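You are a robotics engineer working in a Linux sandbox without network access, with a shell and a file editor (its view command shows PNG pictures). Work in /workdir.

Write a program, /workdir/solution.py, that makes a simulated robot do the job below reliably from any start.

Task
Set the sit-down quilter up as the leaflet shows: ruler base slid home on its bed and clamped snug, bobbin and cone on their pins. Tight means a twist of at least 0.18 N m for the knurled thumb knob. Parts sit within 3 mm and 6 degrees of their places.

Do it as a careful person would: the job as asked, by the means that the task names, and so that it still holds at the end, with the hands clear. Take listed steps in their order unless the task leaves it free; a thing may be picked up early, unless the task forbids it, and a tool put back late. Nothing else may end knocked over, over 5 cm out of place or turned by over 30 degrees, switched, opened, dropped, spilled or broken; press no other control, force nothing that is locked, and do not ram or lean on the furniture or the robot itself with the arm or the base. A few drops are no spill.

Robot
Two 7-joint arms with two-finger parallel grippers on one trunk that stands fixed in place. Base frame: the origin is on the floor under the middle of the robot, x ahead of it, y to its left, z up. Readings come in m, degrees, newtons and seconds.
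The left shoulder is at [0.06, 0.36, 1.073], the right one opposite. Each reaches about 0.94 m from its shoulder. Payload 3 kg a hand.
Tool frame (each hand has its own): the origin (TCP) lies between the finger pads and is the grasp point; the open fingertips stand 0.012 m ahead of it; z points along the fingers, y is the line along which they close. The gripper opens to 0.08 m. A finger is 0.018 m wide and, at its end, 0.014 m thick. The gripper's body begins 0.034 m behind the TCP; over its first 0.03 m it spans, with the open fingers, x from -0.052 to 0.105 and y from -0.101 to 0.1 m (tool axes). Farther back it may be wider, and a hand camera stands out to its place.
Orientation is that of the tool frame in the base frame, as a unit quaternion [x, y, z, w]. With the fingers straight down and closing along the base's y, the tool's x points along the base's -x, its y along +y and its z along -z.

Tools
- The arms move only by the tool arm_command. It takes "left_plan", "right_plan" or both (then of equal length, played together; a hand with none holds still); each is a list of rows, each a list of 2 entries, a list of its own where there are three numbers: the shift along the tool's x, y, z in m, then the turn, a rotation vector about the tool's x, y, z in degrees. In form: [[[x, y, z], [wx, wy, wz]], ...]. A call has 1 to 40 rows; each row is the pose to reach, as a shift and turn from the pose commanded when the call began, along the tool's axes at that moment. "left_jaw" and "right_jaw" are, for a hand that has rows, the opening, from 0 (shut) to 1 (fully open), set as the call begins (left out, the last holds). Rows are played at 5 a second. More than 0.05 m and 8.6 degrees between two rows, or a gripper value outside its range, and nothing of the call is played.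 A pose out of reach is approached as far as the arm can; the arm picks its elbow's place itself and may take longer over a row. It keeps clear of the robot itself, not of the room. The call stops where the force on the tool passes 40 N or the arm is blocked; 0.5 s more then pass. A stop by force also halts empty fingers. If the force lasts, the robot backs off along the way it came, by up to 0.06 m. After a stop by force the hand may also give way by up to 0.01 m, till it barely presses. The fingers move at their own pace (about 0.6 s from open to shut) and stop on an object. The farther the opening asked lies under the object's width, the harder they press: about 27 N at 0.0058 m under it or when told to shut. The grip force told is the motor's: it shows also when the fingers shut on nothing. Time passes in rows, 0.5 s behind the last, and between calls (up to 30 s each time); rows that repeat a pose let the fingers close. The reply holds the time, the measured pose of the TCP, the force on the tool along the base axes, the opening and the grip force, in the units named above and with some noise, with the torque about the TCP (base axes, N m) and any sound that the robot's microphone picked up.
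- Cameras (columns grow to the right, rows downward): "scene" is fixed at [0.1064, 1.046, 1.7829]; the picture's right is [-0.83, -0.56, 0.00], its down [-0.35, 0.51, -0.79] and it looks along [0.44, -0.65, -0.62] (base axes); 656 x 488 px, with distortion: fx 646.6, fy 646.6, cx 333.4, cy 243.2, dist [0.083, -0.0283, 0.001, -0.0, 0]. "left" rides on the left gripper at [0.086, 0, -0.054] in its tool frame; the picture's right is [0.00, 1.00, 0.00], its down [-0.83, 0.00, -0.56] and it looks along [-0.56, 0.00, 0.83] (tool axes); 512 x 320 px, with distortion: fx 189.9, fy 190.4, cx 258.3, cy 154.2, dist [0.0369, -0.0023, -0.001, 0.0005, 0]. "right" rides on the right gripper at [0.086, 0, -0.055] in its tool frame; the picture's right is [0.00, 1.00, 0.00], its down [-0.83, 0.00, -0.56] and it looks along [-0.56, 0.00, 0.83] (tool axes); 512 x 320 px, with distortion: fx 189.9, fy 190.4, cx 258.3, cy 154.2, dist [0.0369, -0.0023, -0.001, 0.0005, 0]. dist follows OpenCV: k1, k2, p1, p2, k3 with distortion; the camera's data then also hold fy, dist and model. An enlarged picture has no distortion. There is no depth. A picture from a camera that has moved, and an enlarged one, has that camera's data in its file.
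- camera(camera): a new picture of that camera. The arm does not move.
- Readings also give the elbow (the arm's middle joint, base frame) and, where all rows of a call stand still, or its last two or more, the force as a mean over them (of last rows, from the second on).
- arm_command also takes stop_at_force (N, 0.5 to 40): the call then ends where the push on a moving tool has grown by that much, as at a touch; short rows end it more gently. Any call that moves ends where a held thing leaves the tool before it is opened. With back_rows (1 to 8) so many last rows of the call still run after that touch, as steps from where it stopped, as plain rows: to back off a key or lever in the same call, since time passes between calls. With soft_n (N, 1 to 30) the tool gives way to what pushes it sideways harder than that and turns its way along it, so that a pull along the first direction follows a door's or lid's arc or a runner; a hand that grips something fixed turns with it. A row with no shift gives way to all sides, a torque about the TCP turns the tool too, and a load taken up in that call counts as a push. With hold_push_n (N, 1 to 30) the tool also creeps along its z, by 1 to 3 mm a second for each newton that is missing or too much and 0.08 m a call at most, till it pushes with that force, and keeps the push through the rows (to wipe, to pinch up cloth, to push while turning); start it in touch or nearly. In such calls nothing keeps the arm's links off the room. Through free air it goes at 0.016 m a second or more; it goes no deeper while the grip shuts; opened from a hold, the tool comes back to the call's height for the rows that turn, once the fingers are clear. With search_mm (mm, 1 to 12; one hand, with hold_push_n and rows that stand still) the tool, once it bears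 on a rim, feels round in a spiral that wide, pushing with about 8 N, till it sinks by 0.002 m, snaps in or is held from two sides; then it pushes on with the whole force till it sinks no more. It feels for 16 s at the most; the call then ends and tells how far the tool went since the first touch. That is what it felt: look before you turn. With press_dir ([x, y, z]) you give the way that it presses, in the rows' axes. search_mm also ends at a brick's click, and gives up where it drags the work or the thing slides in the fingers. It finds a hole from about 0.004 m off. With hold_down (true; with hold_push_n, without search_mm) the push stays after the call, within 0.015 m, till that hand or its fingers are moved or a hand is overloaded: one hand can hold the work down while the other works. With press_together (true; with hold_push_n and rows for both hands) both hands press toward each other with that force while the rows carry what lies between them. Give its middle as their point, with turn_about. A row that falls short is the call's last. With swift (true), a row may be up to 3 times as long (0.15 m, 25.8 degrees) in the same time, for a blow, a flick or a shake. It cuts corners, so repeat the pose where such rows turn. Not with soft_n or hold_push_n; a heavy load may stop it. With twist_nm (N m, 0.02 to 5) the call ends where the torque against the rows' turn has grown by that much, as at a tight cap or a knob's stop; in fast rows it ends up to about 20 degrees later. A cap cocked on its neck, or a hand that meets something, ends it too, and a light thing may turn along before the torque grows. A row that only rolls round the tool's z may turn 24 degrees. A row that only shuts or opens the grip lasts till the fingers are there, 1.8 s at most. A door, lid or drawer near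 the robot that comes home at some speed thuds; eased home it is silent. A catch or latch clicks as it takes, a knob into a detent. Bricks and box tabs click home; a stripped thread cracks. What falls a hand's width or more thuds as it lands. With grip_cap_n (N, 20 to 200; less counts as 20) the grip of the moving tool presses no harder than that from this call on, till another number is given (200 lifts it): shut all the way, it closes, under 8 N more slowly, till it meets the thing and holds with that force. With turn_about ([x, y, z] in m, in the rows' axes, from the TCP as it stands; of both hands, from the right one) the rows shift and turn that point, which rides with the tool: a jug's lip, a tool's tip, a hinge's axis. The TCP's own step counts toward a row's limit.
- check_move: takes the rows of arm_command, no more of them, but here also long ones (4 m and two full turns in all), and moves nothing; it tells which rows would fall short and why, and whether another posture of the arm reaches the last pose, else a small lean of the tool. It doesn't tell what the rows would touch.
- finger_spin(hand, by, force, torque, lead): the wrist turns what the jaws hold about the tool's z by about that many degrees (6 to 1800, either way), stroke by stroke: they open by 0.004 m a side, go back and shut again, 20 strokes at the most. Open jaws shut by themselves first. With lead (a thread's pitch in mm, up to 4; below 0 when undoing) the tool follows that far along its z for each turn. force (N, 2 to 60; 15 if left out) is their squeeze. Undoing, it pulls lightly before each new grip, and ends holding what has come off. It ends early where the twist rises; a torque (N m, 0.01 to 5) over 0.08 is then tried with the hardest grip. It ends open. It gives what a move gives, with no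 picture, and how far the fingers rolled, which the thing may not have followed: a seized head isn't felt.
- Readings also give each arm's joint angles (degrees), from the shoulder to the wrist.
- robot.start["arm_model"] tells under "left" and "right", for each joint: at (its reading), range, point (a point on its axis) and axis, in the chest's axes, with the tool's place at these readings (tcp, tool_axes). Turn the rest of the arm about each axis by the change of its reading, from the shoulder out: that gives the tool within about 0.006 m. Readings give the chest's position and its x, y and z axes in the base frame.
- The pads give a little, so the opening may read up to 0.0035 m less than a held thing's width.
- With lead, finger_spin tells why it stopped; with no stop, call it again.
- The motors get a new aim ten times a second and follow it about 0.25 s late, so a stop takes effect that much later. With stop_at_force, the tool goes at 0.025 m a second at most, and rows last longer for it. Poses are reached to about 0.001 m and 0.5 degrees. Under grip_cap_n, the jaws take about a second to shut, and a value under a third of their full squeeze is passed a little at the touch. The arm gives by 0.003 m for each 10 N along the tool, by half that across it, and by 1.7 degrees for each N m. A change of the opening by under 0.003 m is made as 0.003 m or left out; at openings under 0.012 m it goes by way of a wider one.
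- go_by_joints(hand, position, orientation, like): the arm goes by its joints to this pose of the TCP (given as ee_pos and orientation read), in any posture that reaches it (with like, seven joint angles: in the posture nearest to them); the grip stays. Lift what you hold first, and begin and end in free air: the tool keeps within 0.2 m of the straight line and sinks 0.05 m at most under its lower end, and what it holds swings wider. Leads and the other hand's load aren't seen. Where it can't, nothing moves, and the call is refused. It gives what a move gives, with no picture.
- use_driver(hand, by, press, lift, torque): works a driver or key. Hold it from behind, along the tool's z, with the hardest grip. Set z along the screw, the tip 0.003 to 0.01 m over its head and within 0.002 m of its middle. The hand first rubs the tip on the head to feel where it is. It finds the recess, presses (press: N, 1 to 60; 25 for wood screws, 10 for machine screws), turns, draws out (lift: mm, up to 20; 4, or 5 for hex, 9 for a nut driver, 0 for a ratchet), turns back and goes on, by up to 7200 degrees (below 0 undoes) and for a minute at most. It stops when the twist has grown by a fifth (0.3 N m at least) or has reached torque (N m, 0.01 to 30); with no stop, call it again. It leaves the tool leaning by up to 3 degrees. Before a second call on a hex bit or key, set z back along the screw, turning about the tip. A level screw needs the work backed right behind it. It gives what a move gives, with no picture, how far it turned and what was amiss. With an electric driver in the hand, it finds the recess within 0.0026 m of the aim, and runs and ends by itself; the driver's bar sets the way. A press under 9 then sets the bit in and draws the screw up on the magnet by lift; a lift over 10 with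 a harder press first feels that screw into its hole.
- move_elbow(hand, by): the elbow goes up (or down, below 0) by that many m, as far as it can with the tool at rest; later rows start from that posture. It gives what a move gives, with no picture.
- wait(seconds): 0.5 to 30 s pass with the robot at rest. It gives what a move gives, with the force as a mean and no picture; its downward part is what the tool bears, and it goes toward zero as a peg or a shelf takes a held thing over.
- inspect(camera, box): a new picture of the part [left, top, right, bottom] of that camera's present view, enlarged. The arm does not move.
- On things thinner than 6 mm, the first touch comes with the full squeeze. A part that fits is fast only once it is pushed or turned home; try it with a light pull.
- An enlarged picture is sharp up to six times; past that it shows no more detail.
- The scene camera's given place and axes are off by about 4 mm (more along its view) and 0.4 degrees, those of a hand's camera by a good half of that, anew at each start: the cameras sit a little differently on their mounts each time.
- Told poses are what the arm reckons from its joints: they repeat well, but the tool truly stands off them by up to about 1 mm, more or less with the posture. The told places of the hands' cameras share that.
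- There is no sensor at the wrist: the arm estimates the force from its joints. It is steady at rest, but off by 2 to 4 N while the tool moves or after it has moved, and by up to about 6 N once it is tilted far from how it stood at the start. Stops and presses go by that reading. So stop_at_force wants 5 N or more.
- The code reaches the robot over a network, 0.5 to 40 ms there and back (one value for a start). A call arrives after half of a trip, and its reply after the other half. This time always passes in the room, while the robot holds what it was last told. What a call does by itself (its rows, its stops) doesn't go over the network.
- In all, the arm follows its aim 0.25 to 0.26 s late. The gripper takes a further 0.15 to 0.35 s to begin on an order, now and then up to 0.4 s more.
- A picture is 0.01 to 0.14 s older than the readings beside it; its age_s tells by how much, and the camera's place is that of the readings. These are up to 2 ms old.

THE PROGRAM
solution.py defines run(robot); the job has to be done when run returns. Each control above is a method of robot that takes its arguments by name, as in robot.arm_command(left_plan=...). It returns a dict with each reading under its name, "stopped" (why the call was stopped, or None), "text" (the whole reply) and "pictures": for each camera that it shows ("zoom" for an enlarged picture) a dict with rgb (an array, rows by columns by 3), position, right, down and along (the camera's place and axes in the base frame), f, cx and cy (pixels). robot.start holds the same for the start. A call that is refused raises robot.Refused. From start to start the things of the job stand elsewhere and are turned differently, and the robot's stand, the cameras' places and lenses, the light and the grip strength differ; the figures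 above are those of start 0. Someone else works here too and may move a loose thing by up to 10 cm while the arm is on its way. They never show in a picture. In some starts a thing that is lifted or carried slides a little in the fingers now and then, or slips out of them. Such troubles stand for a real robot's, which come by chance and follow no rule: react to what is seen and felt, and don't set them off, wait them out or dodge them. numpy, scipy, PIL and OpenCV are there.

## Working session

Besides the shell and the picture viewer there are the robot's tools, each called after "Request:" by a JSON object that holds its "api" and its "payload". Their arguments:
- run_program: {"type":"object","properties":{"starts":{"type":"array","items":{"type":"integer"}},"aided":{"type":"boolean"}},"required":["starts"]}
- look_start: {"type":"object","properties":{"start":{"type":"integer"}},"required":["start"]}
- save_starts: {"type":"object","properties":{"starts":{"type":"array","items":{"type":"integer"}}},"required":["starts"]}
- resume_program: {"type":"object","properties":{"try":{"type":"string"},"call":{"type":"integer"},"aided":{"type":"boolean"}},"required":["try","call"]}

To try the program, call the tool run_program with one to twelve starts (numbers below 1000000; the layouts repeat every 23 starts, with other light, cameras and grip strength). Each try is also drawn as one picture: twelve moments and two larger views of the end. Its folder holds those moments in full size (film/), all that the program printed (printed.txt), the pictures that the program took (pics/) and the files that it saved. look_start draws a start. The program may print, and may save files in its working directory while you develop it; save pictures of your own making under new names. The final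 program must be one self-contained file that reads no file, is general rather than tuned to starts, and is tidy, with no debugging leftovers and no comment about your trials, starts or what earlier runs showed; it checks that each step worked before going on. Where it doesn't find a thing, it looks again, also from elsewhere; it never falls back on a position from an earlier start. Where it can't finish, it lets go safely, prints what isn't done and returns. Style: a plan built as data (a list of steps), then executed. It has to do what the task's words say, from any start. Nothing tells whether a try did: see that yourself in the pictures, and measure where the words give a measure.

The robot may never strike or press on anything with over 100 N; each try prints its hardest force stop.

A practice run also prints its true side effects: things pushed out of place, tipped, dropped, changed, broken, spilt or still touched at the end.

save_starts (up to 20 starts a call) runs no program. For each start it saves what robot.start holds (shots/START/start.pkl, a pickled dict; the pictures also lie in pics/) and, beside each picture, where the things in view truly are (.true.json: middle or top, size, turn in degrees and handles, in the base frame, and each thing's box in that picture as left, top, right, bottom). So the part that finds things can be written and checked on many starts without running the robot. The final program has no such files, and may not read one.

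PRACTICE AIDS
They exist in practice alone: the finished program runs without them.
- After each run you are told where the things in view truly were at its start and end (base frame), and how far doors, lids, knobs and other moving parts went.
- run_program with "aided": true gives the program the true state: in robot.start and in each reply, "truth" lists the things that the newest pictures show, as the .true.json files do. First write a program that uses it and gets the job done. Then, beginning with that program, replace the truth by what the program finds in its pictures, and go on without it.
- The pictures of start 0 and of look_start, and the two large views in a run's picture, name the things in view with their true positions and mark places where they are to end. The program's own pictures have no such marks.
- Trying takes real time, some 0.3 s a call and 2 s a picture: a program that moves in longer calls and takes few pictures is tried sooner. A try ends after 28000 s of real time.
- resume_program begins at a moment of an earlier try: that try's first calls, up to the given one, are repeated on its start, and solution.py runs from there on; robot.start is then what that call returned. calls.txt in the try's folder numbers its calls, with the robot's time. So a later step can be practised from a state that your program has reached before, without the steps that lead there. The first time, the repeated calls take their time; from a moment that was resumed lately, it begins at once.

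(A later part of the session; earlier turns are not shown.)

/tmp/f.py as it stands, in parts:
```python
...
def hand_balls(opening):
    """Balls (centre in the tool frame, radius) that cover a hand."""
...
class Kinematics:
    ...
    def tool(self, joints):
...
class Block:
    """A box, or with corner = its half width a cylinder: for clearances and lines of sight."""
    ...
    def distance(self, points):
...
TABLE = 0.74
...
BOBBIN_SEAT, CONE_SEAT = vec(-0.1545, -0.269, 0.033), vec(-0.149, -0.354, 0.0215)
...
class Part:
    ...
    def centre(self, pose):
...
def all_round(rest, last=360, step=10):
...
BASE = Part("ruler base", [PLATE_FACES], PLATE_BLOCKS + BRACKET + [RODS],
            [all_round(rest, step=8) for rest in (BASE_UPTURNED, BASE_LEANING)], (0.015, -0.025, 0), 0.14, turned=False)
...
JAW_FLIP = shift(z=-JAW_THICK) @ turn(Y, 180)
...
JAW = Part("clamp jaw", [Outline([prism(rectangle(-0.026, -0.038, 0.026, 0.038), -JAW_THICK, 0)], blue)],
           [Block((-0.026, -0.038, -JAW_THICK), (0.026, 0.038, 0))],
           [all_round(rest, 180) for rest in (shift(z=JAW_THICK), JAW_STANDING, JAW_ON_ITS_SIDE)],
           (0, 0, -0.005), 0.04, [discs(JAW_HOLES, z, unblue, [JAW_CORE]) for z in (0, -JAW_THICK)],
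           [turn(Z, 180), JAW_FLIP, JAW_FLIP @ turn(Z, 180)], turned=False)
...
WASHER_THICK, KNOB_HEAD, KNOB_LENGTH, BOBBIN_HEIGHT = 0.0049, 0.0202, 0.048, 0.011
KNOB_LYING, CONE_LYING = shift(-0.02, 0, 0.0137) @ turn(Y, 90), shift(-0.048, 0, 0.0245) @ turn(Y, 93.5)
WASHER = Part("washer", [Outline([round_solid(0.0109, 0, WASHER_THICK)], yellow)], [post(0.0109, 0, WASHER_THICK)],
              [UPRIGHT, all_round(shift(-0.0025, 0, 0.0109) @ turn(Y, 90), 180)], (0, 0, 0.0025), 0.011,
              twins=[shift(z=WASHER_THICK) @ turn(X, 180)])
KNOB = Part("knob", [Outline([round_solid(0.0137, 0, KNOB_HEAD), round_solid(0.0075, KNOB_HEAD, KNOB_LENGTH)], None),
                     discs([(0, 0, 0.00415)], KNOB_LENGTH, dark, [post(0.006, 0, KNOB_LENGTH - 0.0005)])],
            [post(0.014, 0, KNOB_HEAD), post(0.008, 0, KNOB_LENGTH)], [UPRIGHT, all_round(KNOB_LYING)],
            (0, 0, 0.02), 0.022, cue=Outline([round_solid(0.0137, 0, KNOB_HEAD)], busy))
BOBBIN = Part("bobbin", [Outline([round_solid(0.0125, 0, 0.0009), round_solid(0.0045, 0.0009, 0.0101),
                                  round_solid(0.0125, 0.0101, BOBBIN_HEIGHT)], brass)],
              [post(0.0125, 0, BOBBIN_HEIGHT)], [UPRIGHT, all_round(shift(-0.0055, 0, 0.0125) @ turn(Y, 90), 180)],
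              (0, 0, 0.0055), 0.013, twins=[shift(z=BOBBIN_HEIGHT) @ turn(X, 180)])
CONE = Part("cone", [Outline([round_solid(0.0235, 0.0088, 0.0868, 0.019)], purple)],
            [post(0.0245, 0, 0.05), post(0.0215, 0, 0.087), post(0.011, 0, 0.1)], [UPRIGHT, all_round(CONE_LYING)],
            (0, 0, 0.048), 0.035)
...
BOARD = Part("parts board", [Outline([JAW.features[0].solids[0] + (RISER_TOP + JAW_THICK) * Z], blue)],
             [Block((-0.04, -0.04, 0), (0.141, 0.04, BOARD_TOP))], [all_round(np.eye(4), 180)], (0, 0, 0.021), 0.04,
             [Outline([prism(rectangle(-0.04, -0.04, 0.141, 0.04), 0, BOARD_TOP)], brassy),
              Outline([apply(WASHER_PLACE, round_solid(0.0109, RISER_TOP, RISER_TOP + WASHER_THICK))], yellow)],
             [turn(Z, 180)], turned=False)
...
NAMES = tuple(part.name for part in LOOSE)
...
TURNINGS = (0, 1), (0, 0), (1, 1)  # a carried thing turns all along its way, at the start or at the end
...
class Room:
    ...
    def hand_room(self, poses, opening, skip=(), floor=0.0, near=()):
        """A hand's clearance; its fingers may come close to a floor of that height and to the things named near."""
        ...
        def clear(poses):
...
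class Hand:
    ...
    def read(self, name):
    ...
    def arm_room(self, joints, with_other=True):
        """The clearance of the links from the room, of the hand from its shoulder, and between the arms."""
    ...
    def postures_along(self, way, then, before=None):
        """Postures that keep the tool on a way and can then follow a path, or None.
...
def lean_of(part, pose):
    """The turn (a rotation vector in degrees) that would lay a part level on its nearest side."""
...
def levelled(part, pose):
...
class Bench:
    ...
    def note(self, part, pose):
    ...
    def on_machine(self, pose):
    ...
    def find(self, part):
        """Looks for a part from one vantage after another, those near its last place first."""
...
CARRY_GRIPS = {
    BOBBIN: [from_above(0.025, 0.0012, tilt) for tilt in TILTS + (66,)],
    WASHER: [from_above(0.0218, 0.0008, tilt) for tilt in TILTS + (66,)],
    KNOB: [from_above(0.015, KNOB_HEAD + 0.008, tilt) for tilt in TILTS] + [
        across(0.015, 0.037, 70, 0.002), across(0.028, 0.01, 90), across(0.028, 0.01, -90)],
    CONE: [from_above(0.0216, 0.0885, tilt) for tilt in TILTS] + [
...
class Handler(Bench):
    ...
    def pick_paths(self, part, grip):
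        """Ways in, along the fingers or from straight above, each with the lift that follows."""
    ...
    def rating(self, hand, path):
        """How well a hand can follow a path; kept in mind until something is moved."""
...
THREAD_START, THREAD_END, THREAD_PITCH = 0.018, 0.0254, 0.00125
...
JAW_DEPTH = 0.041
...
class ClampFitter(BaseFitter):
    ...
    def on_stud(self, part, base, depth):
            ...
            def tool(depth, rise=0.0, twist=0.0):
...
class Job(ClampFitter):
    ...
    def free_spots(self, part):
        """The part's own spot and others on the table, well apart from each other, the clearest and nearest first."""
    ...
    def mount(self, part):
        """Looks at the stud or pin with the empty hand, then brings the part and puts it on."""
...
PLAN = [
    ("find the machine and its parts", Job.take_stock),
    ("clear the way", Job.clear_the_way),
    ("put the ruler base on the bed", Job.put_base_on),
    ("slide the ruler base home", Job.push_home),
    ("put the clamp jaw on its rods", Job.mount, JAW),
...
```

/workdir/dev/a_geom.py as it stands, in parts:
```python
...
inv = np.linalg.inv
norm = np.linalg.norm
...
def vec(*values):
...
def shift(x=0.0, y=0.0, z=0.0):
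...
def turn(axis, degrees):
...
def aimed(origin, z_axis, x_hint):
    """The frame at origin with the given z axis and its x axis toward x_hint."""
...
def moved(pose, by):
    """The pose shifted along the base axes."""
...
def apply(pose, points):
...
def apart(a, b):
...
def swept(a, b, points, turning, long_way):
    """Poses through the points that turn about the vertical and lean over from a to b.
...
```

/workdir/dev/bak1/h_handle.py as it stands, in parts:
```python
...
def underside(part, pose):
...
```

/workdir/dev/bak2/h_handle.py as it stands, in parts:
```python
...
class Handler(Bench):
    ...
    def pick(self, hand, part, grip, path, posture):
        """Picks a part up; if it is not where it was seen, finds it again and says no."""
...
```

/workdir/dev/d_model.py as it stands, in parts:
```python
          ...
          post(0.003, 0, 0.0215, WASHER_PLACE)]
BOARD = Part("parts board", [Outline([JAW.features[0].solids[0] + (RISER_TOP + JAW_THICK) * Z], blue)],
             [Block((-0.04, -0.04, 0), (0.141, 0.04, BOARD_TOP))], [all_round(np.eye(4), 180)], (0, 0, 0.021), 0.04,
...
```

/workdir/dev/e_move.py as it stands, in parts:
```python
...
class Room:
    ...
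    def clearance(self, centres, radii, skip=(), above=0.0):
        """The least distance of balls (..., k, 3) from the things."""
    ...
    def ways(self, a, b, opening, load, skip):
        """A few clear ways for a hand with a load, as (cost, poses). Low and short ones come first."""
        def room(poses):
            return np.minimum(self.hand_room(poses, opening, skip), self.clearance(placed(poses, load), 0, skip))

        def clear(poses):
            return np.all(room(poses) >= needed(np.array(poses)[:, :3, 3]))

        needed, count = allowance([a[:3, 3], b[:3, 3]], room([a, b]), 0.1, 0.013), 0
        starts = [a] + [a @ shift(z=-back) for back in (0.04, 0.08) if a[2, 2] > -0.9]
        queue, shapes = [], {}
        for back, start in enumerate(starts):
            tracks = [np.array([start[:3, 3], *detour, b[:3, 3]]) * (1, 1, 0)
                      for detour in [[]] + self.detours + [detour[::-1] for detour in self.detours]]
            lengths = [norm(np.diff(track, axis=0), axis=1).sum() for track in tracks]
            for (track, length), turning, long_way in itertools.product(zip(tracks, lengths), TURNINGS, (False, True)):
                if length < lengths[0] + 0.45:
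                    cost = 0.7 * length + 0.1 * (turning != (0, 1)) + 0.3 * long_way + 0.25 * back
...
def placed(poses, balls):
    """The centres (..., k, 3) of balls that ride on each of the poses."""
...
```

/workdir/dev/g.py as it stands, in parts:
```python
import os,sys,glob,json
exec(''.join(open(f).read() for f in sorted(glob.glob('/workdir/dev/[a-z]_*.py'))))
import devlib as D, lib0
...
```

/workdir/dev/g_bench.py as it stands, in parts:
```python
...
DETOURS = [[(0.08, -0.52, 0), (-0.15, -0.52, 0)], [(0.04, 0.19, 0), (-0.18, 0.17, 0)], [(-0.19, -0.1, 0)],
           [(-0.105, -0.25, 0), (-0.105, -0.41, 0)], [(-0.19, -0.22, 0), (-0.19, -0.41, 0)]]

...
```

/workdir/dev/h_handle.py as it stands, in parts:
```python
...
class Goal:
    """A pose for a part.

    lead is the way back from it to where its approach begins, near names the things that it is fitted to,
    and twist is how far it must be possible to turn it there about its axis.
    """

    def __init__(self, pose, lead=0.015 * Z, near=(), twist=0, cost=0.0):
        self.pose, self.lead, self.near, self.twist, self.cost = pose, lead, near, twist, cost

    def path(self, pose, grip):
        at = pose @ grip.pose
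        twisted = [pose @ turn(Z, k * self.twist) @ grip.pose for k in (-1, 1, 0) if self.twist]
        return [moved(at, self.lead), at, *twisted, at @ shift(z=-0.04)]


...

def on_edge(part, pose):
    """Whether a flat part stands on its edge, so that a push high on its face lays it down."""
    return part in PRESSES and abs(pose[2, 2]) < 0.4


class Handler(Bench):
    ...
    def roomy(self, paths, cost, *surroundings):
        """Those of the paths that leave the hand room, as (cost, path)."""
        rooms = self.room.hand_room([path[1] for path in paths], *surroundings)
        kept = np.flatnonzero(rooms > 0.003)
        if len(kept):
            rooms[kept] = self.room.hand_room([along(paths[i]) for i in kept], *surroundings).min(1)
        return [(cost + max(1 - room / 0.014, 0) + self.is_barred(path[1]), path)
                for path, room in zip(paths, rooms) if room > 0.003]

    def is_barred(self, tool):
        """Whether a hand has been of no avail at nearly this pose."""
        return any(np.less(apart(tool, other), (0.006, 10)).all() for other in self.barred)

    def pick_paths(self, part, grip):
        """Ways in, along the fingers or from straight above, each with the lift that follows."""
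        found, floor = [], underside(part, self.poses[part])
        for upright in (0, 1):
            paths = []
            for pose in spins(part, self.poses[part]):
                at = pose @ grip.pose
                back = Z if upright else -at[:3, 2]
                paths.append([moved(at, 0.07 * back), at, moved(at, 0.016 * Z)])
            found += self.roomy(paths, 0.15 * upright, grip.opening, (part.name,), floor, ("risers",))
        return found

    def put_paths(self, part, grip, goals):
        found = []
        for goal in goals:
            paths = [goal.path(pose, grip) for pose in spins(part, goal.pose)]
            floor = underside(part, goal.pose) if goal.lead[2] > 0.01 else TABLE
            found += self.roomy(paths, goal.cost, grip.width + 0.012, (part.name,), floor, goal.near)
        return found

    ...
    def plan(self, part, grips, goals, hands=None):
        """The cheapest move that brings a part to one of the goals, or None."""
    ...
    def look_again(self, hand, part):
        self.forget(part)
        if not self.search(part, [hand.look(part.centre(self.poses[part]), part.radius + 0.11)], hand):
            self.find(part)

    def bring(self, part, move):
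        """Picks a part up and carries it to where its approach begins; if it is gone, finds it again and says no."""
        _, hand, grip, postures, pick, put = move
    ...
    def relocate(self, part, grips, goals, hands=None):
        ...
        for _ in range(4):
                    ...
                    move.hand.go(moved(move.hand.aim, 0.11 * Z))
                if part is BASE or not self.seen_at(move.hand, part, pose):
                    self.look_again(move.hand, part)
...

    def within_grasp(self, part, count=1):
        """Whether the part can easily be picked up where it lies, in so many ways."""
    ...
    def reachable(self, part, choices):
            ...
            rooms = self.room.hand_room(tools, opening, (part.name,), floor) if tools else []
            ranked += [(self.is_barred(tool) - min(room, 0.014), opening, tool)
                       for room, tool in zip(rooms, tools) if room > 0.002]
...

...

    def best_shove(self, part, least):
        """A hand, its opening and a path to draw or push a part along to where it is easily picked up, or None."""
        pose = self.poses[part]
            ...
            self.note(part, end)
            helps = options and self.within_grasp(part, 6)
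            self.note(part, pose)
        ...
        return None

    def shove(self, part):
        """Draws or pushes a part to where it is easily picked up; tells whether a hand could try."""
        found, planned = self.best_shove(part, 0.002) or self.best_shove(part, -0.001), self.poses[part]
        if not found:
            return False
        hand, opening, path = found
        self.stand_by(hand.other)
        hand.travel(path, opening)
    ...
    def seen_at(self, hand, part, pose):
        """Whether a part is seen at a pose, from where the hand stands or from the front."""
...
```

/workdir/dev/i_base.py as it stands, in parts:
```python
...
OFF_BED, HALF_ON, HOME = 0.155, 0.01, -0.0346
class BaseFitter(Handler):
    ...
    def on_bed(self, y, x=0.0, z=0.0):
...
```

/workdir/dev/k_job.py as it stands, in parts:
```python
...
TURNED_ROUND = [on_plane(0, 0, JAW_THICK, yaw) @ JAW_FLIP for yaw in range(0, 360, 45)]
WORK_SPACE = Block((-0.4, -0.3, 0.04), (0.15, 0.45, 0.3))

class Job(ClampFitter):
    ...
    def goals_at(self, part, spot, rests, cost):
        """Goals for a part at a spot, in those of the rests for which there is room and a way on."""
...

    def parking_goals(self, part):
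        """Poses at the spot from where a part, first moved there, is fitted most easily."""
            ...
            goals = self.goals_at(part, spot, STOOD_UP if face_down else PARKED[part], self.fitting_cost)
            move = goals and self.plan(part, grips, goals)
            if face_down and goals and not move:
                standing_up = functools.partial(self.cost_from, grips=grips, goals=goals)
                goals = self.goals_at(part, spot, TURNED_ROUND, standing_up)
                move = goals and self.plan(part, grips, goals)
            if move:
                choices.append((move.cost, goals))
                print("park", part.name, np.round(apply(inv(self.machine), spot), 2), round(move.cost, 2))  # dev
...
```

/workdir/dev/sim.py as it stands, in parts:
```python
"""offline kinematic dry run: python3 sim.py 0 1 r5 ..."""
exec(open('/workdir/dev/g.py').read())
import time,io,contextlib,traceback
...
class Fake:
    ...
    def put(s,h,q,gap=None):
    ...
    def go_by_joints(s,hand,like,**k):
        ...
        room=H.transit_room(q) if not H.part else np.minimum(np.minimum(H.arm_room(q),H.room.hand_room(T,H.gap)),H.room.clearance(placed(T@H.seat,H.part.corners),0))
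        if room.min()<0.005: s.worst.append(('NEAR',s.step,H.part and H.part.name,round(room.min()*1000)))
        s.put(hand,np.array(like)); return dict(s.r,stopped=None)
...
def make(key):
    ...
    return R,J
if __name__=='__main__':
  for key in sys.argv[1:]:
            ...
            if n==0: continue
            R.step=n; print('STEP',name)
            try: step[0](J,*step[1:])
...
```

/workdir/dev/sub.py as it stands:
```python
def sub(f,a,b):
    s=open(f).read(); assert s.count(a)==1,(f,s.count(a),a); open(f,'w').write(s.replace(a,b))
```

View /workdir/pics/a.png

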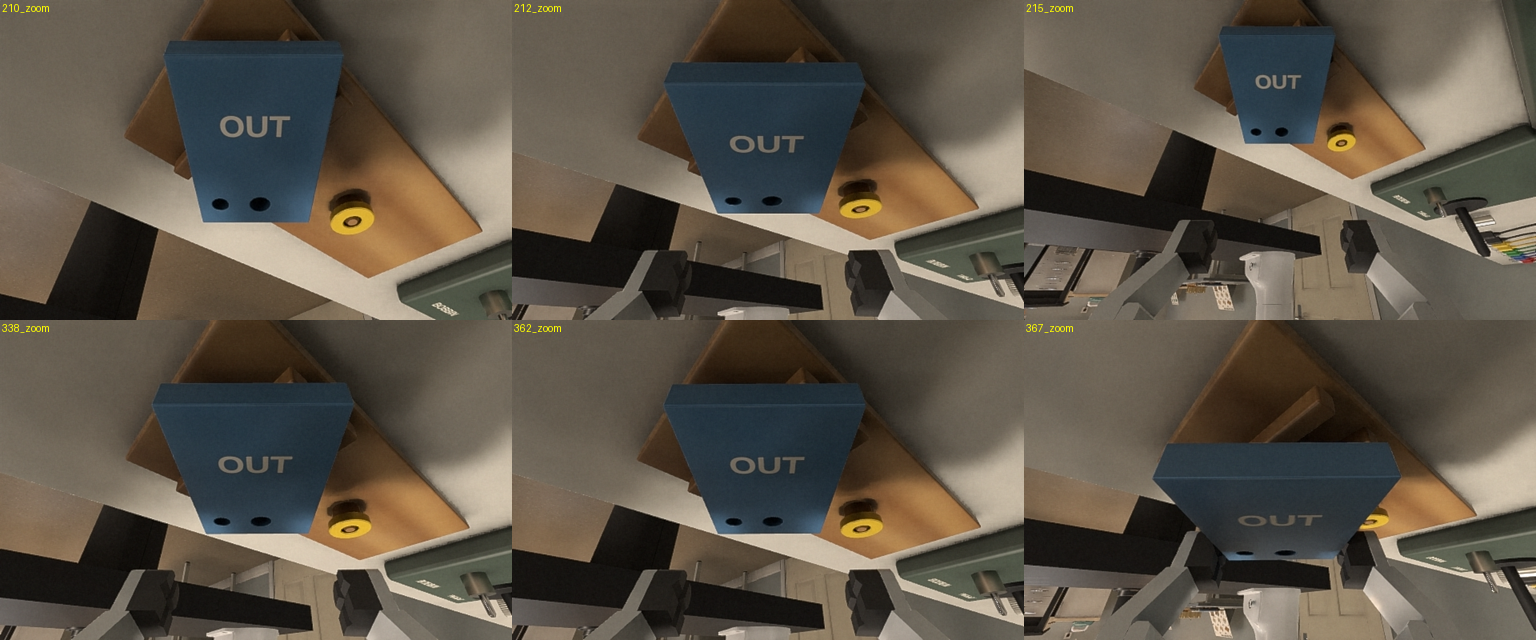

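```bash
cd /workdir/dev; grep -n "barred" [a-k]_*.py; cat > e1.py <<'EOF'
from sub import *
sub('h_handle.py','''    lead is the way back from it to where its approach begins, near names the things that it is fitted to,
    and twist is how far it must be possible to turn it there about its axis.
    """

    def __init__(self, pose, lead=0.015 * Z, near=(), twist=0, cost=0.0):
        self.pose, self.lead, self.near, self.twist, self.cost = pose, lead, near, twist, cost
''','''    lead is the way back from it to where its approach begins, near names the things that it is fitted to,
    twist is how far it must be possible to turn it there about its axis, and via is a narrow place on the way.
    """

    def __init__(self, pose, lead=0.017 * Z, near=(), twist=0, cost=0.0, via=None):
        self.pose, self.lead, self.near, self.twist, self.cost, self.via = pose, lead, near, twist, cost, via
''')
sub('h_handle.py','''        return [(cost + max(1 - room / 0.014, 0) + self.is_barred(path[1]), path)
                for path, room in zip(paths, rooms) if room > 0.003]

    def is_barred(self, tool):
        """Whether a hand has been of no avail at nearly this pose."""
        return any(np.less(apart(tool, other), (0.006, 10)).all() for other in self.barred)
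''','''        return [(cost + max(1 - room / 0.014, 0) + self.times_barred(path[1]), path)
                for path, room in zip(paths, rooms) if room > 0.003 and self.times_barred(path[1]) < 2]

    def times_barred(self, tool):
        """How often a hand has been of no avail at nearly this pose."""
        return sum(np.less(apart(tool, other), (0.006, 10)).all() for other in self.barred)
''')
sub('h_handle.py','self.is_barred(tool) - min','self.times_barred(tool) - min')
sub('h_handle.py','moved(at, 0.016 * Z)])','moved(at, 0.017 * Z)])')
sub('h_handle.py','''            floor = underside(part, goal.pose) if goal.lead[2] > 0.01 else TABLE
''','''            if goal.via is not None:
                passing = [moved(path[1], goal.via - goal.pose[:3, 3]) for path in paths]
                paths = list(itertools.compress(paths, self.room.hand_room(passing, grip.width) > 0.014))
            floor = underside(part, goal.pose) if goal.lead[2] > 0.01 else TABLE
''')
sub('h_handle.py','''        rooms = self.room.hand_room([path[1] for path in paths], *surroundings)
        kept = np.flatnonzero(rooms > 0.003)
''','''        if not paths:
            return []
        rooms = self.room.hand_room([path[1] for path in paths], *surroundings)
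        kept = np.flatnonzero(rooms > 0.003)
''')
sub('h_handle.py','''                if part is BASE or not self.seen_at(move.hand, part, pose):''','''                if part is BASE or leans(part, pose) or not self.seen_at(move.hand, part, pose):''')
sub('h_handle.py','''def on_edge(part, pose):''','''def leans(part, pose):
    return norm(lean_of(part, pose)) > 5


def on_edge(part, pose):''')
sub('h_handle.py','''    def best_shove(self, part, least):
        """A hand, its opening and a path to draw or push a part along to where it is easily picked up, or None."""''','''    def best_shove(self, part, least, count):
        """A hand, its opening and a path that shoves a part to where it can be picked up in so many ways, or None."""''')
sub('h_handle.py','self.within_grasp(part, 6)','self.within_grasp(part, count)')
sub('h_handle.py','''        found, planned = self.best_shove(part, 0.002) or self.best_shove(part, -0.001), self.poses[part]
        if not found:
            return False
        hand, opening, path = found
''','''        found = self.best_shove(part, 0.002, 6) or self.best_shove(part, -0.001, 6) or self.best_shove(part, -0.001, 1)
        if not found:
            return False
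        (hand, opening, path), planned = found, self.poses[part]
''')
sub('k_job.py','''WORK_SPACE = Block(''','''# The cone is tall and rolls: it is best carried low, between the pins and the machine's column.
LOW_LANE = vec(-0.105, -0.33, 0.033)
WORK_SPACE = Block(''')
sub('k_job.py','''            move = goals and self.plan(part, grips, goals)
            if face_down and goals and not move:
                standing_up = functools.partial(self.cost_from, grips=grips, goals=goals)
                goals = self.goals_at(part, spot, TURNED_ROUND, standing_up)
                move = goals and self.plan(part, grips, goals)
            if move:
''','''            if part is CONE and self.on_machine(self.poses[CONE])[1, 3] > LOW_LANE[1]:
                goals += [Goal(goal.pose, cost=goal.cost - 0.6, via=apply(self.machine, LOW_LANE)) for goal in goals]
            move = goals and self.plan(part, grips, goals)
            if goals and not move and leans(part, self.poses[part]):
                goals = self.goals_at(part, spot, self.leaning_rests(part), lambda *_: 1.0)
                move = goals and self.plan(part, grips, goals)
            elif goals and not move and face_down:
                standing_up = functools.partial(self.cost_from, grips=grips, goals=goals)
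                goals = self.goals_at(part, spot, TURNED_ROUND, standing_up)
                move = goals and self.plan(part, grips, goals)
            if move:
''')
sub('k_job.py','''    def parking_goals(self, part):''','''    def leaning_rests(self, part):
        """Ways to set a part down as it now leans; let go, it sinks flat."""
        pose = self.on_machine(self.poses[part])
        return all_round(moved(pose, -vec(*part.centre(pose)[:2], underside(part, pose))), step=45)

    def parking_goals(self, part):''')
sub('k_job.py','''        self.find(part)
        return False

    def clear_the_way''','''        self.barred.clear()
        self.find(part)
        return False

    def clear_the_way''')
EOF
python3 e1.py; grep -n "barred" [a-k]_*.py | grep -v h_handle; (python3 t131.py 3 7 r1 r2 r3 r4 & python3 t131.py 9 10 r5 r6 r7 r8 & wait) | grep -v mount; python3 t130.py | tail -4
```

```text
g_bench.py:25:        self.poses, self.views, self.ratings, self.doubted, self.barred = {}, [], {}, set(), []
h_handle.py:84:        return [(cost + max(1 - room / 0.014, 0) + self.is_barred(path[1]), path)
h_handle.py:87:    def is_barred(self, tool):
h_handle.py:89:        return any(np.less(apart(tool, other), (0.006, 10)).all() for other in self.barred)
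h_handle.py:247:            ranked += [(self.is_barred(tool) - min(room, 0.014), opening, tool)
h_handle.py:313:            self.barred.append(at)
h_handle.py:326:            self.barred.append(goal)
i_base.py:49:        if there and not self.is_barred(self.poses[BASE] @ EDGE_GRIP.pose):
g_bench.py:25:        self.poses, self.views, self.ratings, self.doubted, self.barred = {}, [], {}, set(), []
i_base.py:49:        if there and not self.is_barred(self.poses[BASE] @ EDGE_GRIP.pose):
k_job.py:106:        self.barred.clear()
9 [0.78 0.01] [-0.161 -0.147] 2s 
  park [[-161, -147, 32], [-139, -188, 32], [-116, -229, 32], [-105, -273, 32], [-105, -320, 32], [-105, -367, 32], [-107, -413, 32], [-133, -451, 32], [-160, -490, 32], [-160, -490, 17]] 
3 [0.78 0.11] [-0.163 -0.187] 3s 
  park [[-163, -187, 72], [-130, -223, 72], [-105, -262, 72], [-105, -311, 72], [-105, -360, 72], [-105, -409, 72], [-132, -450, 72], [-160, -490, 72], [-160, -490, 17]] 
10 [0.78 0.16] [-0.093 -0.198] 3s 
  park [[-93, -198, 32], [-104, -246, 32], [-105, -294, 32], [-105, -343, 32], [-105, -392, 32], [-103, -441, 32], [-100, -490, 32], [-100, -490, 17]] 
r5 [0.83 0.26] [-0.139 -0.537] 1s 
  park [] 
7 [0.78 0.11] [-0.184 -0.198] 3s 
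  park [[-184, -198, 72], [-146, -223, 72], [-108, -248, 72], [-105, -292, 72], [-105, -338, 72], [-105, -383, 72], [-118, -424, 72], [-149, -457, 72], [-180, -490, 72], [-180, -490, 17]] 
r6 [0.78 0.16] [-0.194 -0.538] 1s 
  park [] 
r1 [0.78 0.16] [ 0.083 -0.498] 2s 
  park [] 
r7 [0.88 0.21] [-0.142 -0.45 ] 1s 
  park [] 
r8 [0.83 0.11] [-0.11  -0.514] 1s 
  park [] 
r2 [0.88 0.06] [ 0.009 -0.479] 5s 
  park [] 
r3 [0.88 0.  ] [-0.04 -0.52] 2s 
  park [] 
r4 [0.83 0.31] [ 0.076 -0.484] 2s 
  park [] 
Still running in the background as job /tmp/bash_jobs.1000/324b34d7772d (pid 18464).
```

```bash
kill -- -$(cat /tmp/bash_jobs.1000/324b34d7772d/pid); cd /workdir/dev; sed -i 's/self.is_barred(self.poses\[BASE\]/self.times_barred(self.poses[BASE]/' i_base.py; cat > t132.py <<'EOF'
import sys; args=sys.argv[1:]; src=open('sim.py').read(); exec(src[:src.index("if __name__")])
R,J=make('2'); M=J.machine
B=J.on_bed(HOME); J.note(BASE,B); J.note(JAW,J.on_stud(JAW,B,JAW_DEPTH)); J.note(KNOB,shift(0.622,-0.381,TABLE)@KNOB_LYING)
tilt=float(args[0]) if args else 28
P=shift(0.66,-0.012,0.747)@turn(Z,-2)@turn(Y,tilt)@shift(z=-0.0025); P=moved(P,(TABLE-underside(WASHER,P))*Z)
J.note(WASHER,P); R.step=5
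def look_again(hand,part):
    f=levelled(part,J.poses[part]); J.note(part,moved(f,(underside(part,J.poses[part])-underside(part,f))*Z))
J.look_again=look_again
t=time.time(); op=J.plan
def plan(part,grips,goals,hands=None):
    t0=time.time(); m=op(part,grips,goals,hands); print('  PLAN',len(grips),len(goals),m and round(m.cost,2),round(time.time()-t0,1),flush=True); return m
J.plan=plan
try: J.mount(WASHER); print('ok',R.picks,time.time()-t)
except Trouble as e: print('FAIL',e)
EOF
timeout 40 python3 -u t132.py | head -60
```

```text
  PLAN 3 1 None 0.0
  PLAN 3 1 None 0.0
plan washer left 0.97 6 [[-0.3, -0.17, -0.94], [0.94, -0.08, -0.33]]
  PLAN 3 1 0.97 4.5
  PLAN 9 1 None 0.1
  PLAN 9 8 None 17.7
plan washer left 0.76 6 [[-0.33, -0.09, -0.94], [0.94, -0.08, -0.33]]
  PLAN 3 1 0.76 1.2
  PLAN 9 1 None 0.1
```

```bash
cd /workdir/dev; cat > t133.py <<'EOF'
src=open('t132.py').read(); exec(src[:src.index("t=time.time(); op")])
for i,g in enumerate(CARRY_GRIPS[WASHER]):
    for c,p in J.pick_paths(WASHER,g):
        print(i,round(c,2),np.round(p[1][:3,2],2),np.round(p[1][:3,0],2),[round(J.rating(h,p),2) for h in J.hands],round(J.room.hand_room([p[1]],g.opening,('washer',),TABLE)[0],4))
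spot=J.free_spots(WASHER)[0]; print(apply(inv(M),spot))
goals=J.goals_at(WASHER,spot,J.leaning_rests(WASHER),lambda *_:1.0); print(len(goals))
ow=J.room.ways
def ways(a,b,*r):
    t=time.time(); n=0
    for w in ow(a,b,*r):
        n+=1; yield w
    print('ways',n,round(time.time()-t,2),np.round(b[:3,2],2),np.round(b[:3,0],2),flush=True)
J.room.ways=ways
print(J.plan(WASHER,CARRY_GRIPS[WASHER],goals))
EOF
timeout 40 python3 -u t133.py | head -60
```

```text
6 0.73 [ 0.29 -0.01 -0.96] [-0.96  0.03 -0.29] [np.float64(1.0), np.float64(1.0)] 0.0037
6 0.76 [ 0.28  0.17 -0.94] [-0.94 -0.15 -0.3 ] [np.float64(1.0), np.float64(1.0)] 0.0034
6 0.76 [ 0.26 -0.19 -0.94] [-0.93  0.22 -0.3 ] [np.float64(1.0), np.float64(1.0)] 0.0034
6 0.88 [ 0.29 -0.01 -0.96] [-0.96  0.03 -0.29] [np.float64(1.0), np.float64(1.0)] 0.0037
6 0.91 [ 0.28  0.17 -0.94] [-0.94 -0.15 -0.3 ] [np.float64(1.0), np.float64(1.0)] 0.0034
6 0.91 [ 0.26 -0.19 -0.94] [-0.93  0.22 -0.3 ] [np.float64(1.0), np.float64(1.0)] 0.0034
[-0.11  0.16  0.  ]
8
ways 0 1.04 [ 0.29 -0.01 -0.96] [-0.96  0.03 -0.29]
ways 0 1.08 [ 0.26 -0.19 -0.94] [-0.93  0.22 -0.3 ]
ways 0 0.92 [ 0.28  0.17 -0.94] [-0.94 -0.15 -0.3 ]
ways 0 1.03 [ 0.26 -0.19 -0.94] [-0.93  0.22 -0.3 ]
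ways 0 1.18 [ 0.28  0.17 -0.94] [-0.94 -0.15 -0.3 ]
ways 0 1.11 [ 0.29 -0.01 -0.96] [-0.96  0.03 -0.29]
ways 0 1.09 [ 0.29 -0.01 -0.96] [-0.96  0.03 -0.29]
ways 0 1.02 [ 0.32  0.05 -0.94] [-0.81 -0.5  -0.3 ]
ways 0 1.11 [ 0.32 -0.07 -0.94] [-0.77  0.56 -0.3 ]
ways 0 1.12 [ 0.32  0.05 -0.94] [-0.81 -0.5  -0.3 ]
ways 0 1.02 [ 0.32 -0.07 -0.94] [-0.77  0.56 -0.3 ]
ways 0 1.06 [ 0.26 -0.19 -0.94] [-0.93  0.22 -0.3 ]
ways 0 1.12 [ 0.28  0.17 -0.94] [-0.94 -0.15 -0.3 ]
ways 0 1.12 [ 0.2  -0.21 -0.96] [-0.65  0.7  -0.29]
ways 0 1.03 [ 0.29 -0.01 -0.96] [-0.96  0.03 -0.29]
ways 0 1.15 [ 0.2  -0.21 -0.96] [-0.65  0.7  -0.29]
None
```

```bash
cd /workdir/dev; sed -i 's/for back in (0.04, 0.08) if a\[2, 2\] > -0.9\]/for back in (0.04, 0.08) if a[2, 2] > -0.99]/' e_move.py; cat >> t133.py <<'EOF'
EOF
cat > t134.py <<'EOF'
src=open('t132.py').read(); exec(src[:src.index("t=time.time(); op")])
g=CARRY_GRIPS[WASHER][6]; c,p=J.pick_paths(WASHER,g)[0]; a=p[-1]
load=apply(inv(g.pose),WASHER.corners)
for nm,d in (('up',Z),('back',-a[:3,2]),('front',-X),('left',Y)):
    ps=[moved(a,d*k) for k in np.arange(0,0.09,0.01)]
    print(nm,np.round(J.room.hand_room(ps,g.width,('washer',))*1000,1),np.round(J.room.clearance(placed(ps,load),0,('washer',))*1000,1))
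b=hand_balls(g.width)
for k in (0,0.03):
  C=placed(moved(a,k*Z),b)
  for n,bl in J.room.things.items():
    for i,x in enumerate(bl):
        d=x.distance(C)-b[:,3]
        if d.min()<0.015: print(k,n,i,np.round(b[d.argmin()],3),round(d.min(),4))
EOF
timeout 20 python3 t134.py; timeout 20 python3 -u t133.py | tail -5 | cut -c1-200
```

```text
up [16.8 13.7 11.2  8.1  5.4  5.6  9.6 16.5 24.8] [15.2 23.9 32.7 36.5 34.5 34.4 34.6 37.1 41.3]
back [16.8 16.6 17.1 16.6 17.1 20.  24.4 30.7 38.2] [15.2 22.2 29.6 38.2 45.1 47.7 50.4 54.2 59.3]
front [16.8 17.3 17.3 12.3  6.2  4.5  6.9 12.2 17.3] [15.2 10.4  9.   7.5  2.6  1.2  2.5  9.   9. ]
left [16.8 12.  10.6 10.6 10.6 10.7 10.8 13.  15.2] [15.2 15.  14.9 14.8 14.7 12.  11.8 11.6 11.4]
0.03 ruler base 0 [-0.04   0.006 -0.052  0.014] 0.0081
       [-0.2924,  0.    , -0.9563,  0.7609],
       [ 0.    ,  0.    ,  0.    ,  1.    ]]), array([[-0.9557,  0.0349,  0.2922,  0.6592],
       [ 0.0334,  0.9994, -0.0102,  0.2685],
       [-0.2924,  0.    , -0.9563,  0.7992],
       [ 0.    ,  0.    ,  0.    ,  1.    ]])])
```

```bash
cd /workdir/dev; cat > t135.py <<'EOF'
import sys; args=sys.argv[1:]; src=open('sim.py').read(); exec(src[:src.index("if __name__")])
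for key in args:
    R,J=make(key); M=J.machine; R.step=1
    goals=J.parking_goals(CONE); m=J.plan(CONE,CARRY_GRIPS[CONE],goals)
    load=apply(inv(m.grip.pose),CONE.corners); a,b=m.pick[-1],m.put[0]
    print(np.round(a[:3,:3],2).T.tolist(),np.round(b[:3,:3],2).T.tolist())
    tr=np.array([a[:3,3],*J.room.detours[3],b[:3,3]])*(1,1,0)
    for turning in TURNINGS:
        P=shift(z=a[2,3]+0.015)@np.array(swept(a,b,tr,turning,False))
        print(turning,np.round(J.room.hand_room(P,m.grip.width,('cone',))*1000).astype(int),np.round(J.room.clearance(placed(P,load),0,('cone',))*1000).astype(int))
    for c,w in J.room.ways(a,b,m.grip.width,load,('cone',)): print(round(c,2),round(max(p[2,3] for p in w)-a[2,3],3),m.hand.postures_along(w[1:],m.put,m.pick) is not None)
EOF
timeout 40 python3 -u t135.py 3 7 | cut -c1-220
```

```text
plan cone right 0.45 6 [[0.0, 0.0, -1.0], [0.0, 0.0, -1.0]]
plan cone right 0.46 6 [[0.25, -0.07, -0.97], [0.25, -0.07, -0.97]]
park cone [-0.16 -0.49  0.  ] 0.46
plan cone right 0.46 6 [[0.25, -0.07, -0.97], [0.25, -0.07, -0.97]]
[[-0.93, 0.25, -0.26], [0.26, 0.97, 0.0], [0.25, -0.07, -0.97]] [[-0.93, 0.26, -0.26], [0.27, 0.96, 0.0], [0.25, -0.07, -0.97]]
(0, 1) [96 58 21 20 20 30 58 89] [24 14 14 14 14 14 32 32]
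(0, 0) [96 96 58 21 20 20 30 57 89] [24 24 14 14 14 14 14 32 32]
(1, 1) [96 58 21 20 20 31 58 90 89] [24 14 14 14 14 14 32 32 32]
0.46 0.055 True
0.53 0.081 True
0.54 0.081 True
0.56 0.039 True
0.56 0.055 True
plan cone right 0.45 6 [[0.0, 0.0, -1.0], [0.0, 0.0, -1.0]]
plan cone right 0.47 6 [[0.26, 0.0, -0.97], [0.26, 0.0, -0.97]]
park cone [-0.18 -0.49  0.  ] 0.47
plan cone right 0.47 6 [[0.26, 0.0, -0.97], [0.26, 0.0, -0.97]]
[[-0.97, 0.0, -0.26], [0.0, 1.0, 0.0], [0.26, 0.0, -0.97]] [[-0.97, -0.0, -0.26], [-0.0, 1.0, 0.0], [0.26, 0.0, -0.97]]
(0, 1) [111  72  27  20  20  20  48  84 101] [17 13 14 14 14 14 15 32 32]
(0, 0) [111 111  72  27  20  20  20  48  84 101] [17 17 13 14 14 14 14 15 32 32]
(1, 1) [111  72  27  20  20  20  48  84 101 101] [17 13 14 14 14 14 15 32 32 32]
0.47 0.055 True
0.53 0.081 True
0.53 0.081 True
0.57 0.055 True
0.57 0.055 True
```

```bash
cd /workdir/dev; sed -i 's/\[(-0.105, -0.25, 0), (-0.105, -0.41, 0)\]/[(-0.103, -0.22, 0), (-0.103, -0.41, 0)]/' g_bench.py; sed -i 's/LOW_LANE = vec(-0.105, -0.33, 0.033)/LOW_LANE = vec(-0.103, -0.33, 0.032)/' k_job.py; (timeout 50 python3 t131.py 3 7 9 10 | grep -v mount) & (timeout 55 python3 -u t132.py | grep -E "PLAN|ok|FAIL|park|drag") & wait
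```

```text
3 [0.78 0.11] [-0.163 -0.187] 3s 
  park [[-163, -187, 32], [-124, -209, 32], [-103, -241, 32], [-103, -285, 32], [-103, -330, 32], [-103, -374, 32], [-108, -417, 32], [-134, -454, 32], [-160, -490, 32], [-160, -490, 17]] 
7 [0.78 0.11] [-0.184 -0.198] 3s 
  park [[-184, -198, 32], [-137, -211, 32], [-103, -232, 32], [-103, -281, 32], [-103, -329, 32], [-103, -377, 32], [-113, -421, 32], [-147, -455, 32], [-180, -490, 32], [-180, -490, 17]] 
9 [0.78 0.01] [-0.161 -0.147] 3s 
  park [[-161, -147, 32], [-131, -184, 32], [-103, -222, 32], [-103, -270, 32], [-103, -317, 32], [-103, -365, 32], [-104, -412, 32], [-132, -451, 32], [-160, -490, 32], [-160, -490, 17]] 
10 [0.78 0.16] [-0.093 -0.198] 3s 
  park [[-93, -198, 32], [-103, -245, 32], [-103, -294, 32], [-103, -343, 32], [-103, -392, 32], [-102, -441, 32], [-100, -490, 32], [-100, -490, 17]] 
  PLAN 3 1 None 0.0
  PLAN 3 1 None 0.0
  PLAN 3 1 0.97 3.7
  PLAN 9 1 None 0.1
  PLAN 9 8 2.69 1.4
park washer [-0.11  0.16  0.  ] 2.69
  PLAN 3 1 0.76 1.3
  PLAN 9 1 None 0.1
  PLAN 9 8 2.58 0.8
park washer [-0.17  0.16  0.  ] 2.58
  PLAN 3 1 1.11 4.5
  PLAN 9 1 None 0.1
  PLAN 9 8 3.01 3.3
park washer [-0.06 -0.47  0.  ] 3.01
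  PLAN 9 8 2.58 0.8
  PLAN 3 1 0.76 1.3
  PLAN 3 1 0.76 1.3
ok ['sherL', 'sherL'] 20.00998854637146
```

```bash
cd /workdir/dev; cat > t136.py <<'EOF'
"""leaning on the board's edge / next to it"""
import sys,signal; args=sys.argv[1:]; src=open('sim.py').read(); exec(src[:src.index("if __name__")])
rng=np.random.default_rng(int(args[0])); ORDER=[JAW,WASHER,KNOB,BOBBIN,CONE]
class TO(Exception): pass
def alarm(*a): raise TO
signal.signal(signal.SIGALRM,alarm)
for name in args[1:]:
    part=globals()[name.rstrip('0')]; flat=name.endswith('0'); key=str(rng.choice([0,1,2,3,5,8,9,10])); R,J=make(key); M=J.machine
    J.note(CONE,M@shift(-0.14,-0.49)); J.note(BOBBIN,M@shift(-0.06,-0.5)); J.note(KNOB,M@shift(-0.2,-0.42)@KNOB_LYING)
    B=J.on_bed(HOME); J.note(BASE,B)
    for p,d in zip(ORDER[:ORDER.index(part)],(JAW_DEPTH,THREAD_END+WASHER_THICK,THREAD_END,None)):
        J.note(p,J.on_stud(p,B,d) if d else M@shift(*BOBBIN_SEAT))
    Bd=J.poses[BOARD]; s=np.sign(Bd[0,1])*(1 if rng.random()<.75 else -1)
    out_=s*Bd[:3,1]; e=apply(Bd,(rng.uniform(0.0,0.13),s*0.04,0)); tilt=0 if flat else (12 if part is JAW else 28)
    F=aimed(e,Z,out_)@turn(Y,tilt)@turn(Z,rng.uniform(0,360))@part.stances[0][0]
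    if part is JAW and rng.random()<.5: F=F@JAW_FLIP
    F=moved(F,(TABLE-underside(part,F))*Z)
    while J.room.clearance(apply(F,part.corners),0,NAMES+('table',))<0.0005 or J.room.things['parts board'][0].distance(apply(F,np.linspace(part.corners[:,None],part.corners[None],9).reshape(-1,3))).min()<0: F=moved(F,0.0005*out_)
    J.note(part,F); R.step=0; first=[1]
    def look_again(hand,p):
        f=levelled(p,J.poses[p]); J.note(p,moved(f,(underside(p,J.poses[p])-underside(p,f))*Z))
    J.look_again=look_again
    t=time.time(); out=io.StringIO(); res='ok'; signal.alarm(45)
    with contextlib.redirect_stdout(out):
        try: J.mount(part)
        except Trouble as x: res=f'FAIL {x}'
        except TO: res='TIMEOUT'
        except Exception: res=traceback.format_exc()
    signal.alarm(0)
    print(name,key,np.round(J.on_machine(F)[:3,3],3),round(F[2,2],2),s*np.sign(Bd[0,1]),res,'%ds'%(time.time()-t),'drags',out.getvalue().count('drag '),R.picks,R.worst[:2] or '',flush=True)
EOF
(timeout 150 python3 t136.py 1 WASHER WASHER WASHER0 WASHER WASHER0 WASHER WASHER WASHER0 WASHER) & (timeout 150 python3 t136.py 2 JAW WASHER0 JAW WASHER JAW WASHER WASHER0 JAW) & wait
```

```text
WASHER 3 [-0.213  0.02   0.005] 0.88 -1.0 ok 0s drags 0 ['sherL'] 
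JAW 9 [-0.145 -0.051  0.019] 0.98 1.0 ok 11s drags 0 [' jawL', ' jawL'] 
WASHER 5 [-0.129 -0.054  0.005] 0.88 1.0 ok 10s drags 0 ['sherL', 'sherL'] 
WASHER0 2 [-0.113 -0.068  0.   ] 1.0 1.0 ok 39s drags 1 ['sherL', 'sherL'] 
WASHER0 2 [-0.112 -0.048  0.   ] 1.0 1.0 TIMEOUT 45s drags 1 ['sherL'] 
WASHER 3 [-0.119  0.026  0.005] 0.88 1.0 ok 12s drags 0 ['sherL', 'sherL'] 
JAW 5 [-0.14  -0.069  0.01 ] -0.98 1.0 ok 29s drags 0 [' jawL', ' jawL'] 
WASHER0 0 [-0.128  0.057  0.   ] 1.0 1.0 ok 11s drags 1 ['sherL'] 
WASHER 2 [-0.12  -0.099  0.005] 0.88 1.0 ok 23s drags 1 ['sherR'] 
WASHER 2 [-0.119 -0.078  0.005] 0.88 1.0 ok 29s drags 1 ['sherL', 'sherL'] [('NEAR', 0, 'washer', 3)]
JAW 10 [-0.058  0.009  0.009] -0.98 1.0 FAIL no hand can bring the clamp jaw to its place 9s drags 0 [] 
WASHER 10 [-0.064 -0.057  0.005] 0.88 1.0 FAIL no hand can bring the washer to its place 1s drags 0 [] 
WASHER0 10 [-0.164 -0.006  0.   ] 1.0 -1.0 ok 2s drags 1 ['sherL'] 
JAW 2 [-0.122 -0.057  0.019] 0.98 1.0 ok 2s drags 0 [' jawL'] 
WASHER 0 [-0.081 -0.043  0.005] 0.88 1.0 FAIL no hand can bring the washer to its place 10s drags 0 [] 
WASHER0 2 [-0.114 -0.114  0.   ] 1.0 1.0 FAIL no hand can bring the washer to its place 13s drags 0 [] 
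WASHER 8 [-0.213 -0.044  0.005] 0.88 -1.0 ok 0s drags 0 ['sherR'] 
```

```bash
cd /workdir/dev; (timeout 100 python3 sim.py 3 r4 | cut -c1-250) & (timeout 100 python3 sim.py 10 7 | cut -c1-250) & wait; python3 fin.py; cp final.txt ../solution.py; python3 -m py_compile ../solution.py && echo compiled; mkdir -p bak10; cp [a-k]_*.py final.txt bak10/
```

```text
10 M(0.78,0.16) bob(79,-376) con(-93,-197) ok 41s calls 411 coneR:8x30 knobL:9x30 jawL:5x45 baseL:4x16 baseL:22x51 jawL:9x36 sherL:16x105 knobL:5x32 bbinR:15x117 coneR:5x81 
7 M(0.78,0.11) bob(-76,-58) con(-183,-198) ok 40s calls 363 coneR:10x30 knobR:10x38 bbinR:5x22 baseL:5x16 baseL:22x51 jawL:9x58 sherL:10x62 knobL:7x27 bbinR:5x61 coneR:5x81 [('NEAR', 1, 'bobbin', 4), ('NEAR', 1, 'bobbin', 5), ('NEAR', 1, 'bobbin', 4)
3 M(0.78,0.11) bob(73,-53) con(-163,-187) ok 40s calls 414 coneR:10x30 knobL:9x30 bbinL:16x66 baseL:6x16 baseL:22x51 jawL:13x43 sherL:13x62 knobR:5x32 bbinR:7x67 coneR:5x81 [('NEAR', 5, None, 2), ('NEAR', 5, 'washer', 3), ('NEAR', 5, 'washer', 3)]
unused ['run']
2498 lines; long: 0 120
['print(f"  Setback: {trouble}.")', 'print(f"Step {number + 1}: {name}.")', 'print(f"Stopped: {trouble}. Not done: {\'; \'.join(name for name, *_ in ', 'print("The quilter is set up.")']
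compiled
```

```bash
cd /workdir/dev; sed 's#/workdir/dev/\[a-z\]_#/workdir/dev/bak9/[a-z]_#' g.py > /tmp/g9.py; sed 's#/workdir/dev/g.py#/tmp/g9.py#' sim.py > sim9.py; (timeout 70 python3 sim9.py 3 | cut -c1-300) & (timeout 70 python3 sim.py r4 | cut -c1-250) & wait
```

```text
3 M(0.78,0.11) bob(73,-53) con(-163,-187) ok 46s calls 403 coneR:11x80 knobL:9x28 bbinL:16x64 baseL:6x15 baseL:22x51 jawL:9x41 sherL:12x62 knobR:5x32 bbinR:7x66 coneR:5x80 
```

```bash
cd /workdir/dev; cat > t137.py <<'EOF'
import sys,faulthandler; src=open('sim.py').read()
src=src.replace("s.worst.append(('NEAR',s.step,","print('NEAR',np.round(apply(inv(s.J.machine),H.kin.tool(q[[0,-1]])[:,:3,3]),3).tolist(),np.round(room*1000),np.round(H.arm_room(q)*1000),file=sys.stderr,flush=True); s.worst.append(('NEAR',s.step,").replace("print('STEP',name)","print('STEP',name); print(key,name,round(time.time()-t),file=sys.stderr,flush=True)")
exec(src)
EOF
(timeout 45 python3 t137.py 3 2>&1| cut -c1-300; grep -E "plan|park" /tmp/sim_3.txt | tail -12) & (timeout 45 python3 t137.py r4 2>&1| cut -c1-250) & wait
```

```text
3 clear the way 0
3 put the ruler base on the bed 27
3 slide the ruler base home 28
3 put the clamp jaw on its rods 29
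3 put the washer on the stud 32
NEAR [[-0.127, -0.103, 0.133], [-0.176, -0.024, 0.097]] [22. 19. 16. 14. 12. 10.  8.  6.  5.  3.  2.  2.] [22. 19. 16. 14. 12. 10.  8.  6.  5.  3.  2.  2.]
NEAR [[-0.174, -0.06, 0.081], [-0.177, -0.068, 0.081]] [14. 14. 14. 14. 13. 11.  9.  8.  6.  5.  4.  3.] [22. 20. 17. 15. 13. 11.  9.  8.  6.  5.  4.  3.]
NEAR [[-0.177, -0.068, 0.081], [-0.18, -0.076, 0.081]] [ 3.  3.  3.  4.  5.  6.  7.  8. 10. 12. 14. 16.] [ 3.  3.  3.  4.  5.  6.  7.  8. 10. 12. 14. 16.]
3 put the knob on the stud 33
3 tighten the knob 35
3 set the clamp jaw straight 35
3 see that the ruler base is still home 35
3 put the bobbin on its pin 35
3 put the cone on its pin 36
3 take the hands clear 37
3 M(0.78,0.11) bob(73,-53) con(-163,-187) ok 37s calls 414 coneR:10x30 knobL:9x30 bbinL:16x66 baseL:6x16 baseL:22x51 jawL:13x43 sherL:13x62 knobR:5x32 bbinR:7x67 coneR:5x81 [('NEAR', 5, None, 2), ('NEAR', 5, 'washer', 3), ('NEAR', 5, 'washer', 3)]
plan bobbin left 1.95 6 [[0.18, -0.68, -0.71], [0.68, -0.19, -0.71]]
park bobbin [-0.22 -0.08  0.  ] 1.95
plan bobbin left 1.95 6 [[0.18, -0.68, -0.71], [0.68, -0.19, -0.71]]
plan bobbin right 0.51 6 [[-0.0, -0.0, -1.0], [0.0, 0.0, -1.0]]
plan clamp jaw left 1.15 2 [[-0.33, -0.11, -0.94], [0.94, -0.01, -0.34]]
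plan washer left 0.97 6 [[0.41, -0.23, -0.88], [0.88, -0.13, -0.45]]
plan ruler base left 0.39 1 [[-0.0, -0.0, -1.0], [0.0, -0.0, -1.0]]
plan clamp jaw left 1.15 2 [[-0.33, -0.11, -0.94], [0.94, -0.01, -0.34]]
plan washer left 0.85 4 [[0.3, 0.17, -0.94], [0.94, 0.16, -0.3]]
plan knob right 0.69 1 [[0.56, 0.39, -0.73], [0.68, -0.01, -0.73]]
plan bobbin right 0.51 6 [[-0.0, -0.0, -1.0], [0.0, 0.0, -1.0]]
plan cone right 0.45 6 [[-0.0, -0.0, -1.0], [0.0, 0.0, -1.0]]
r4 clear the way 0
```

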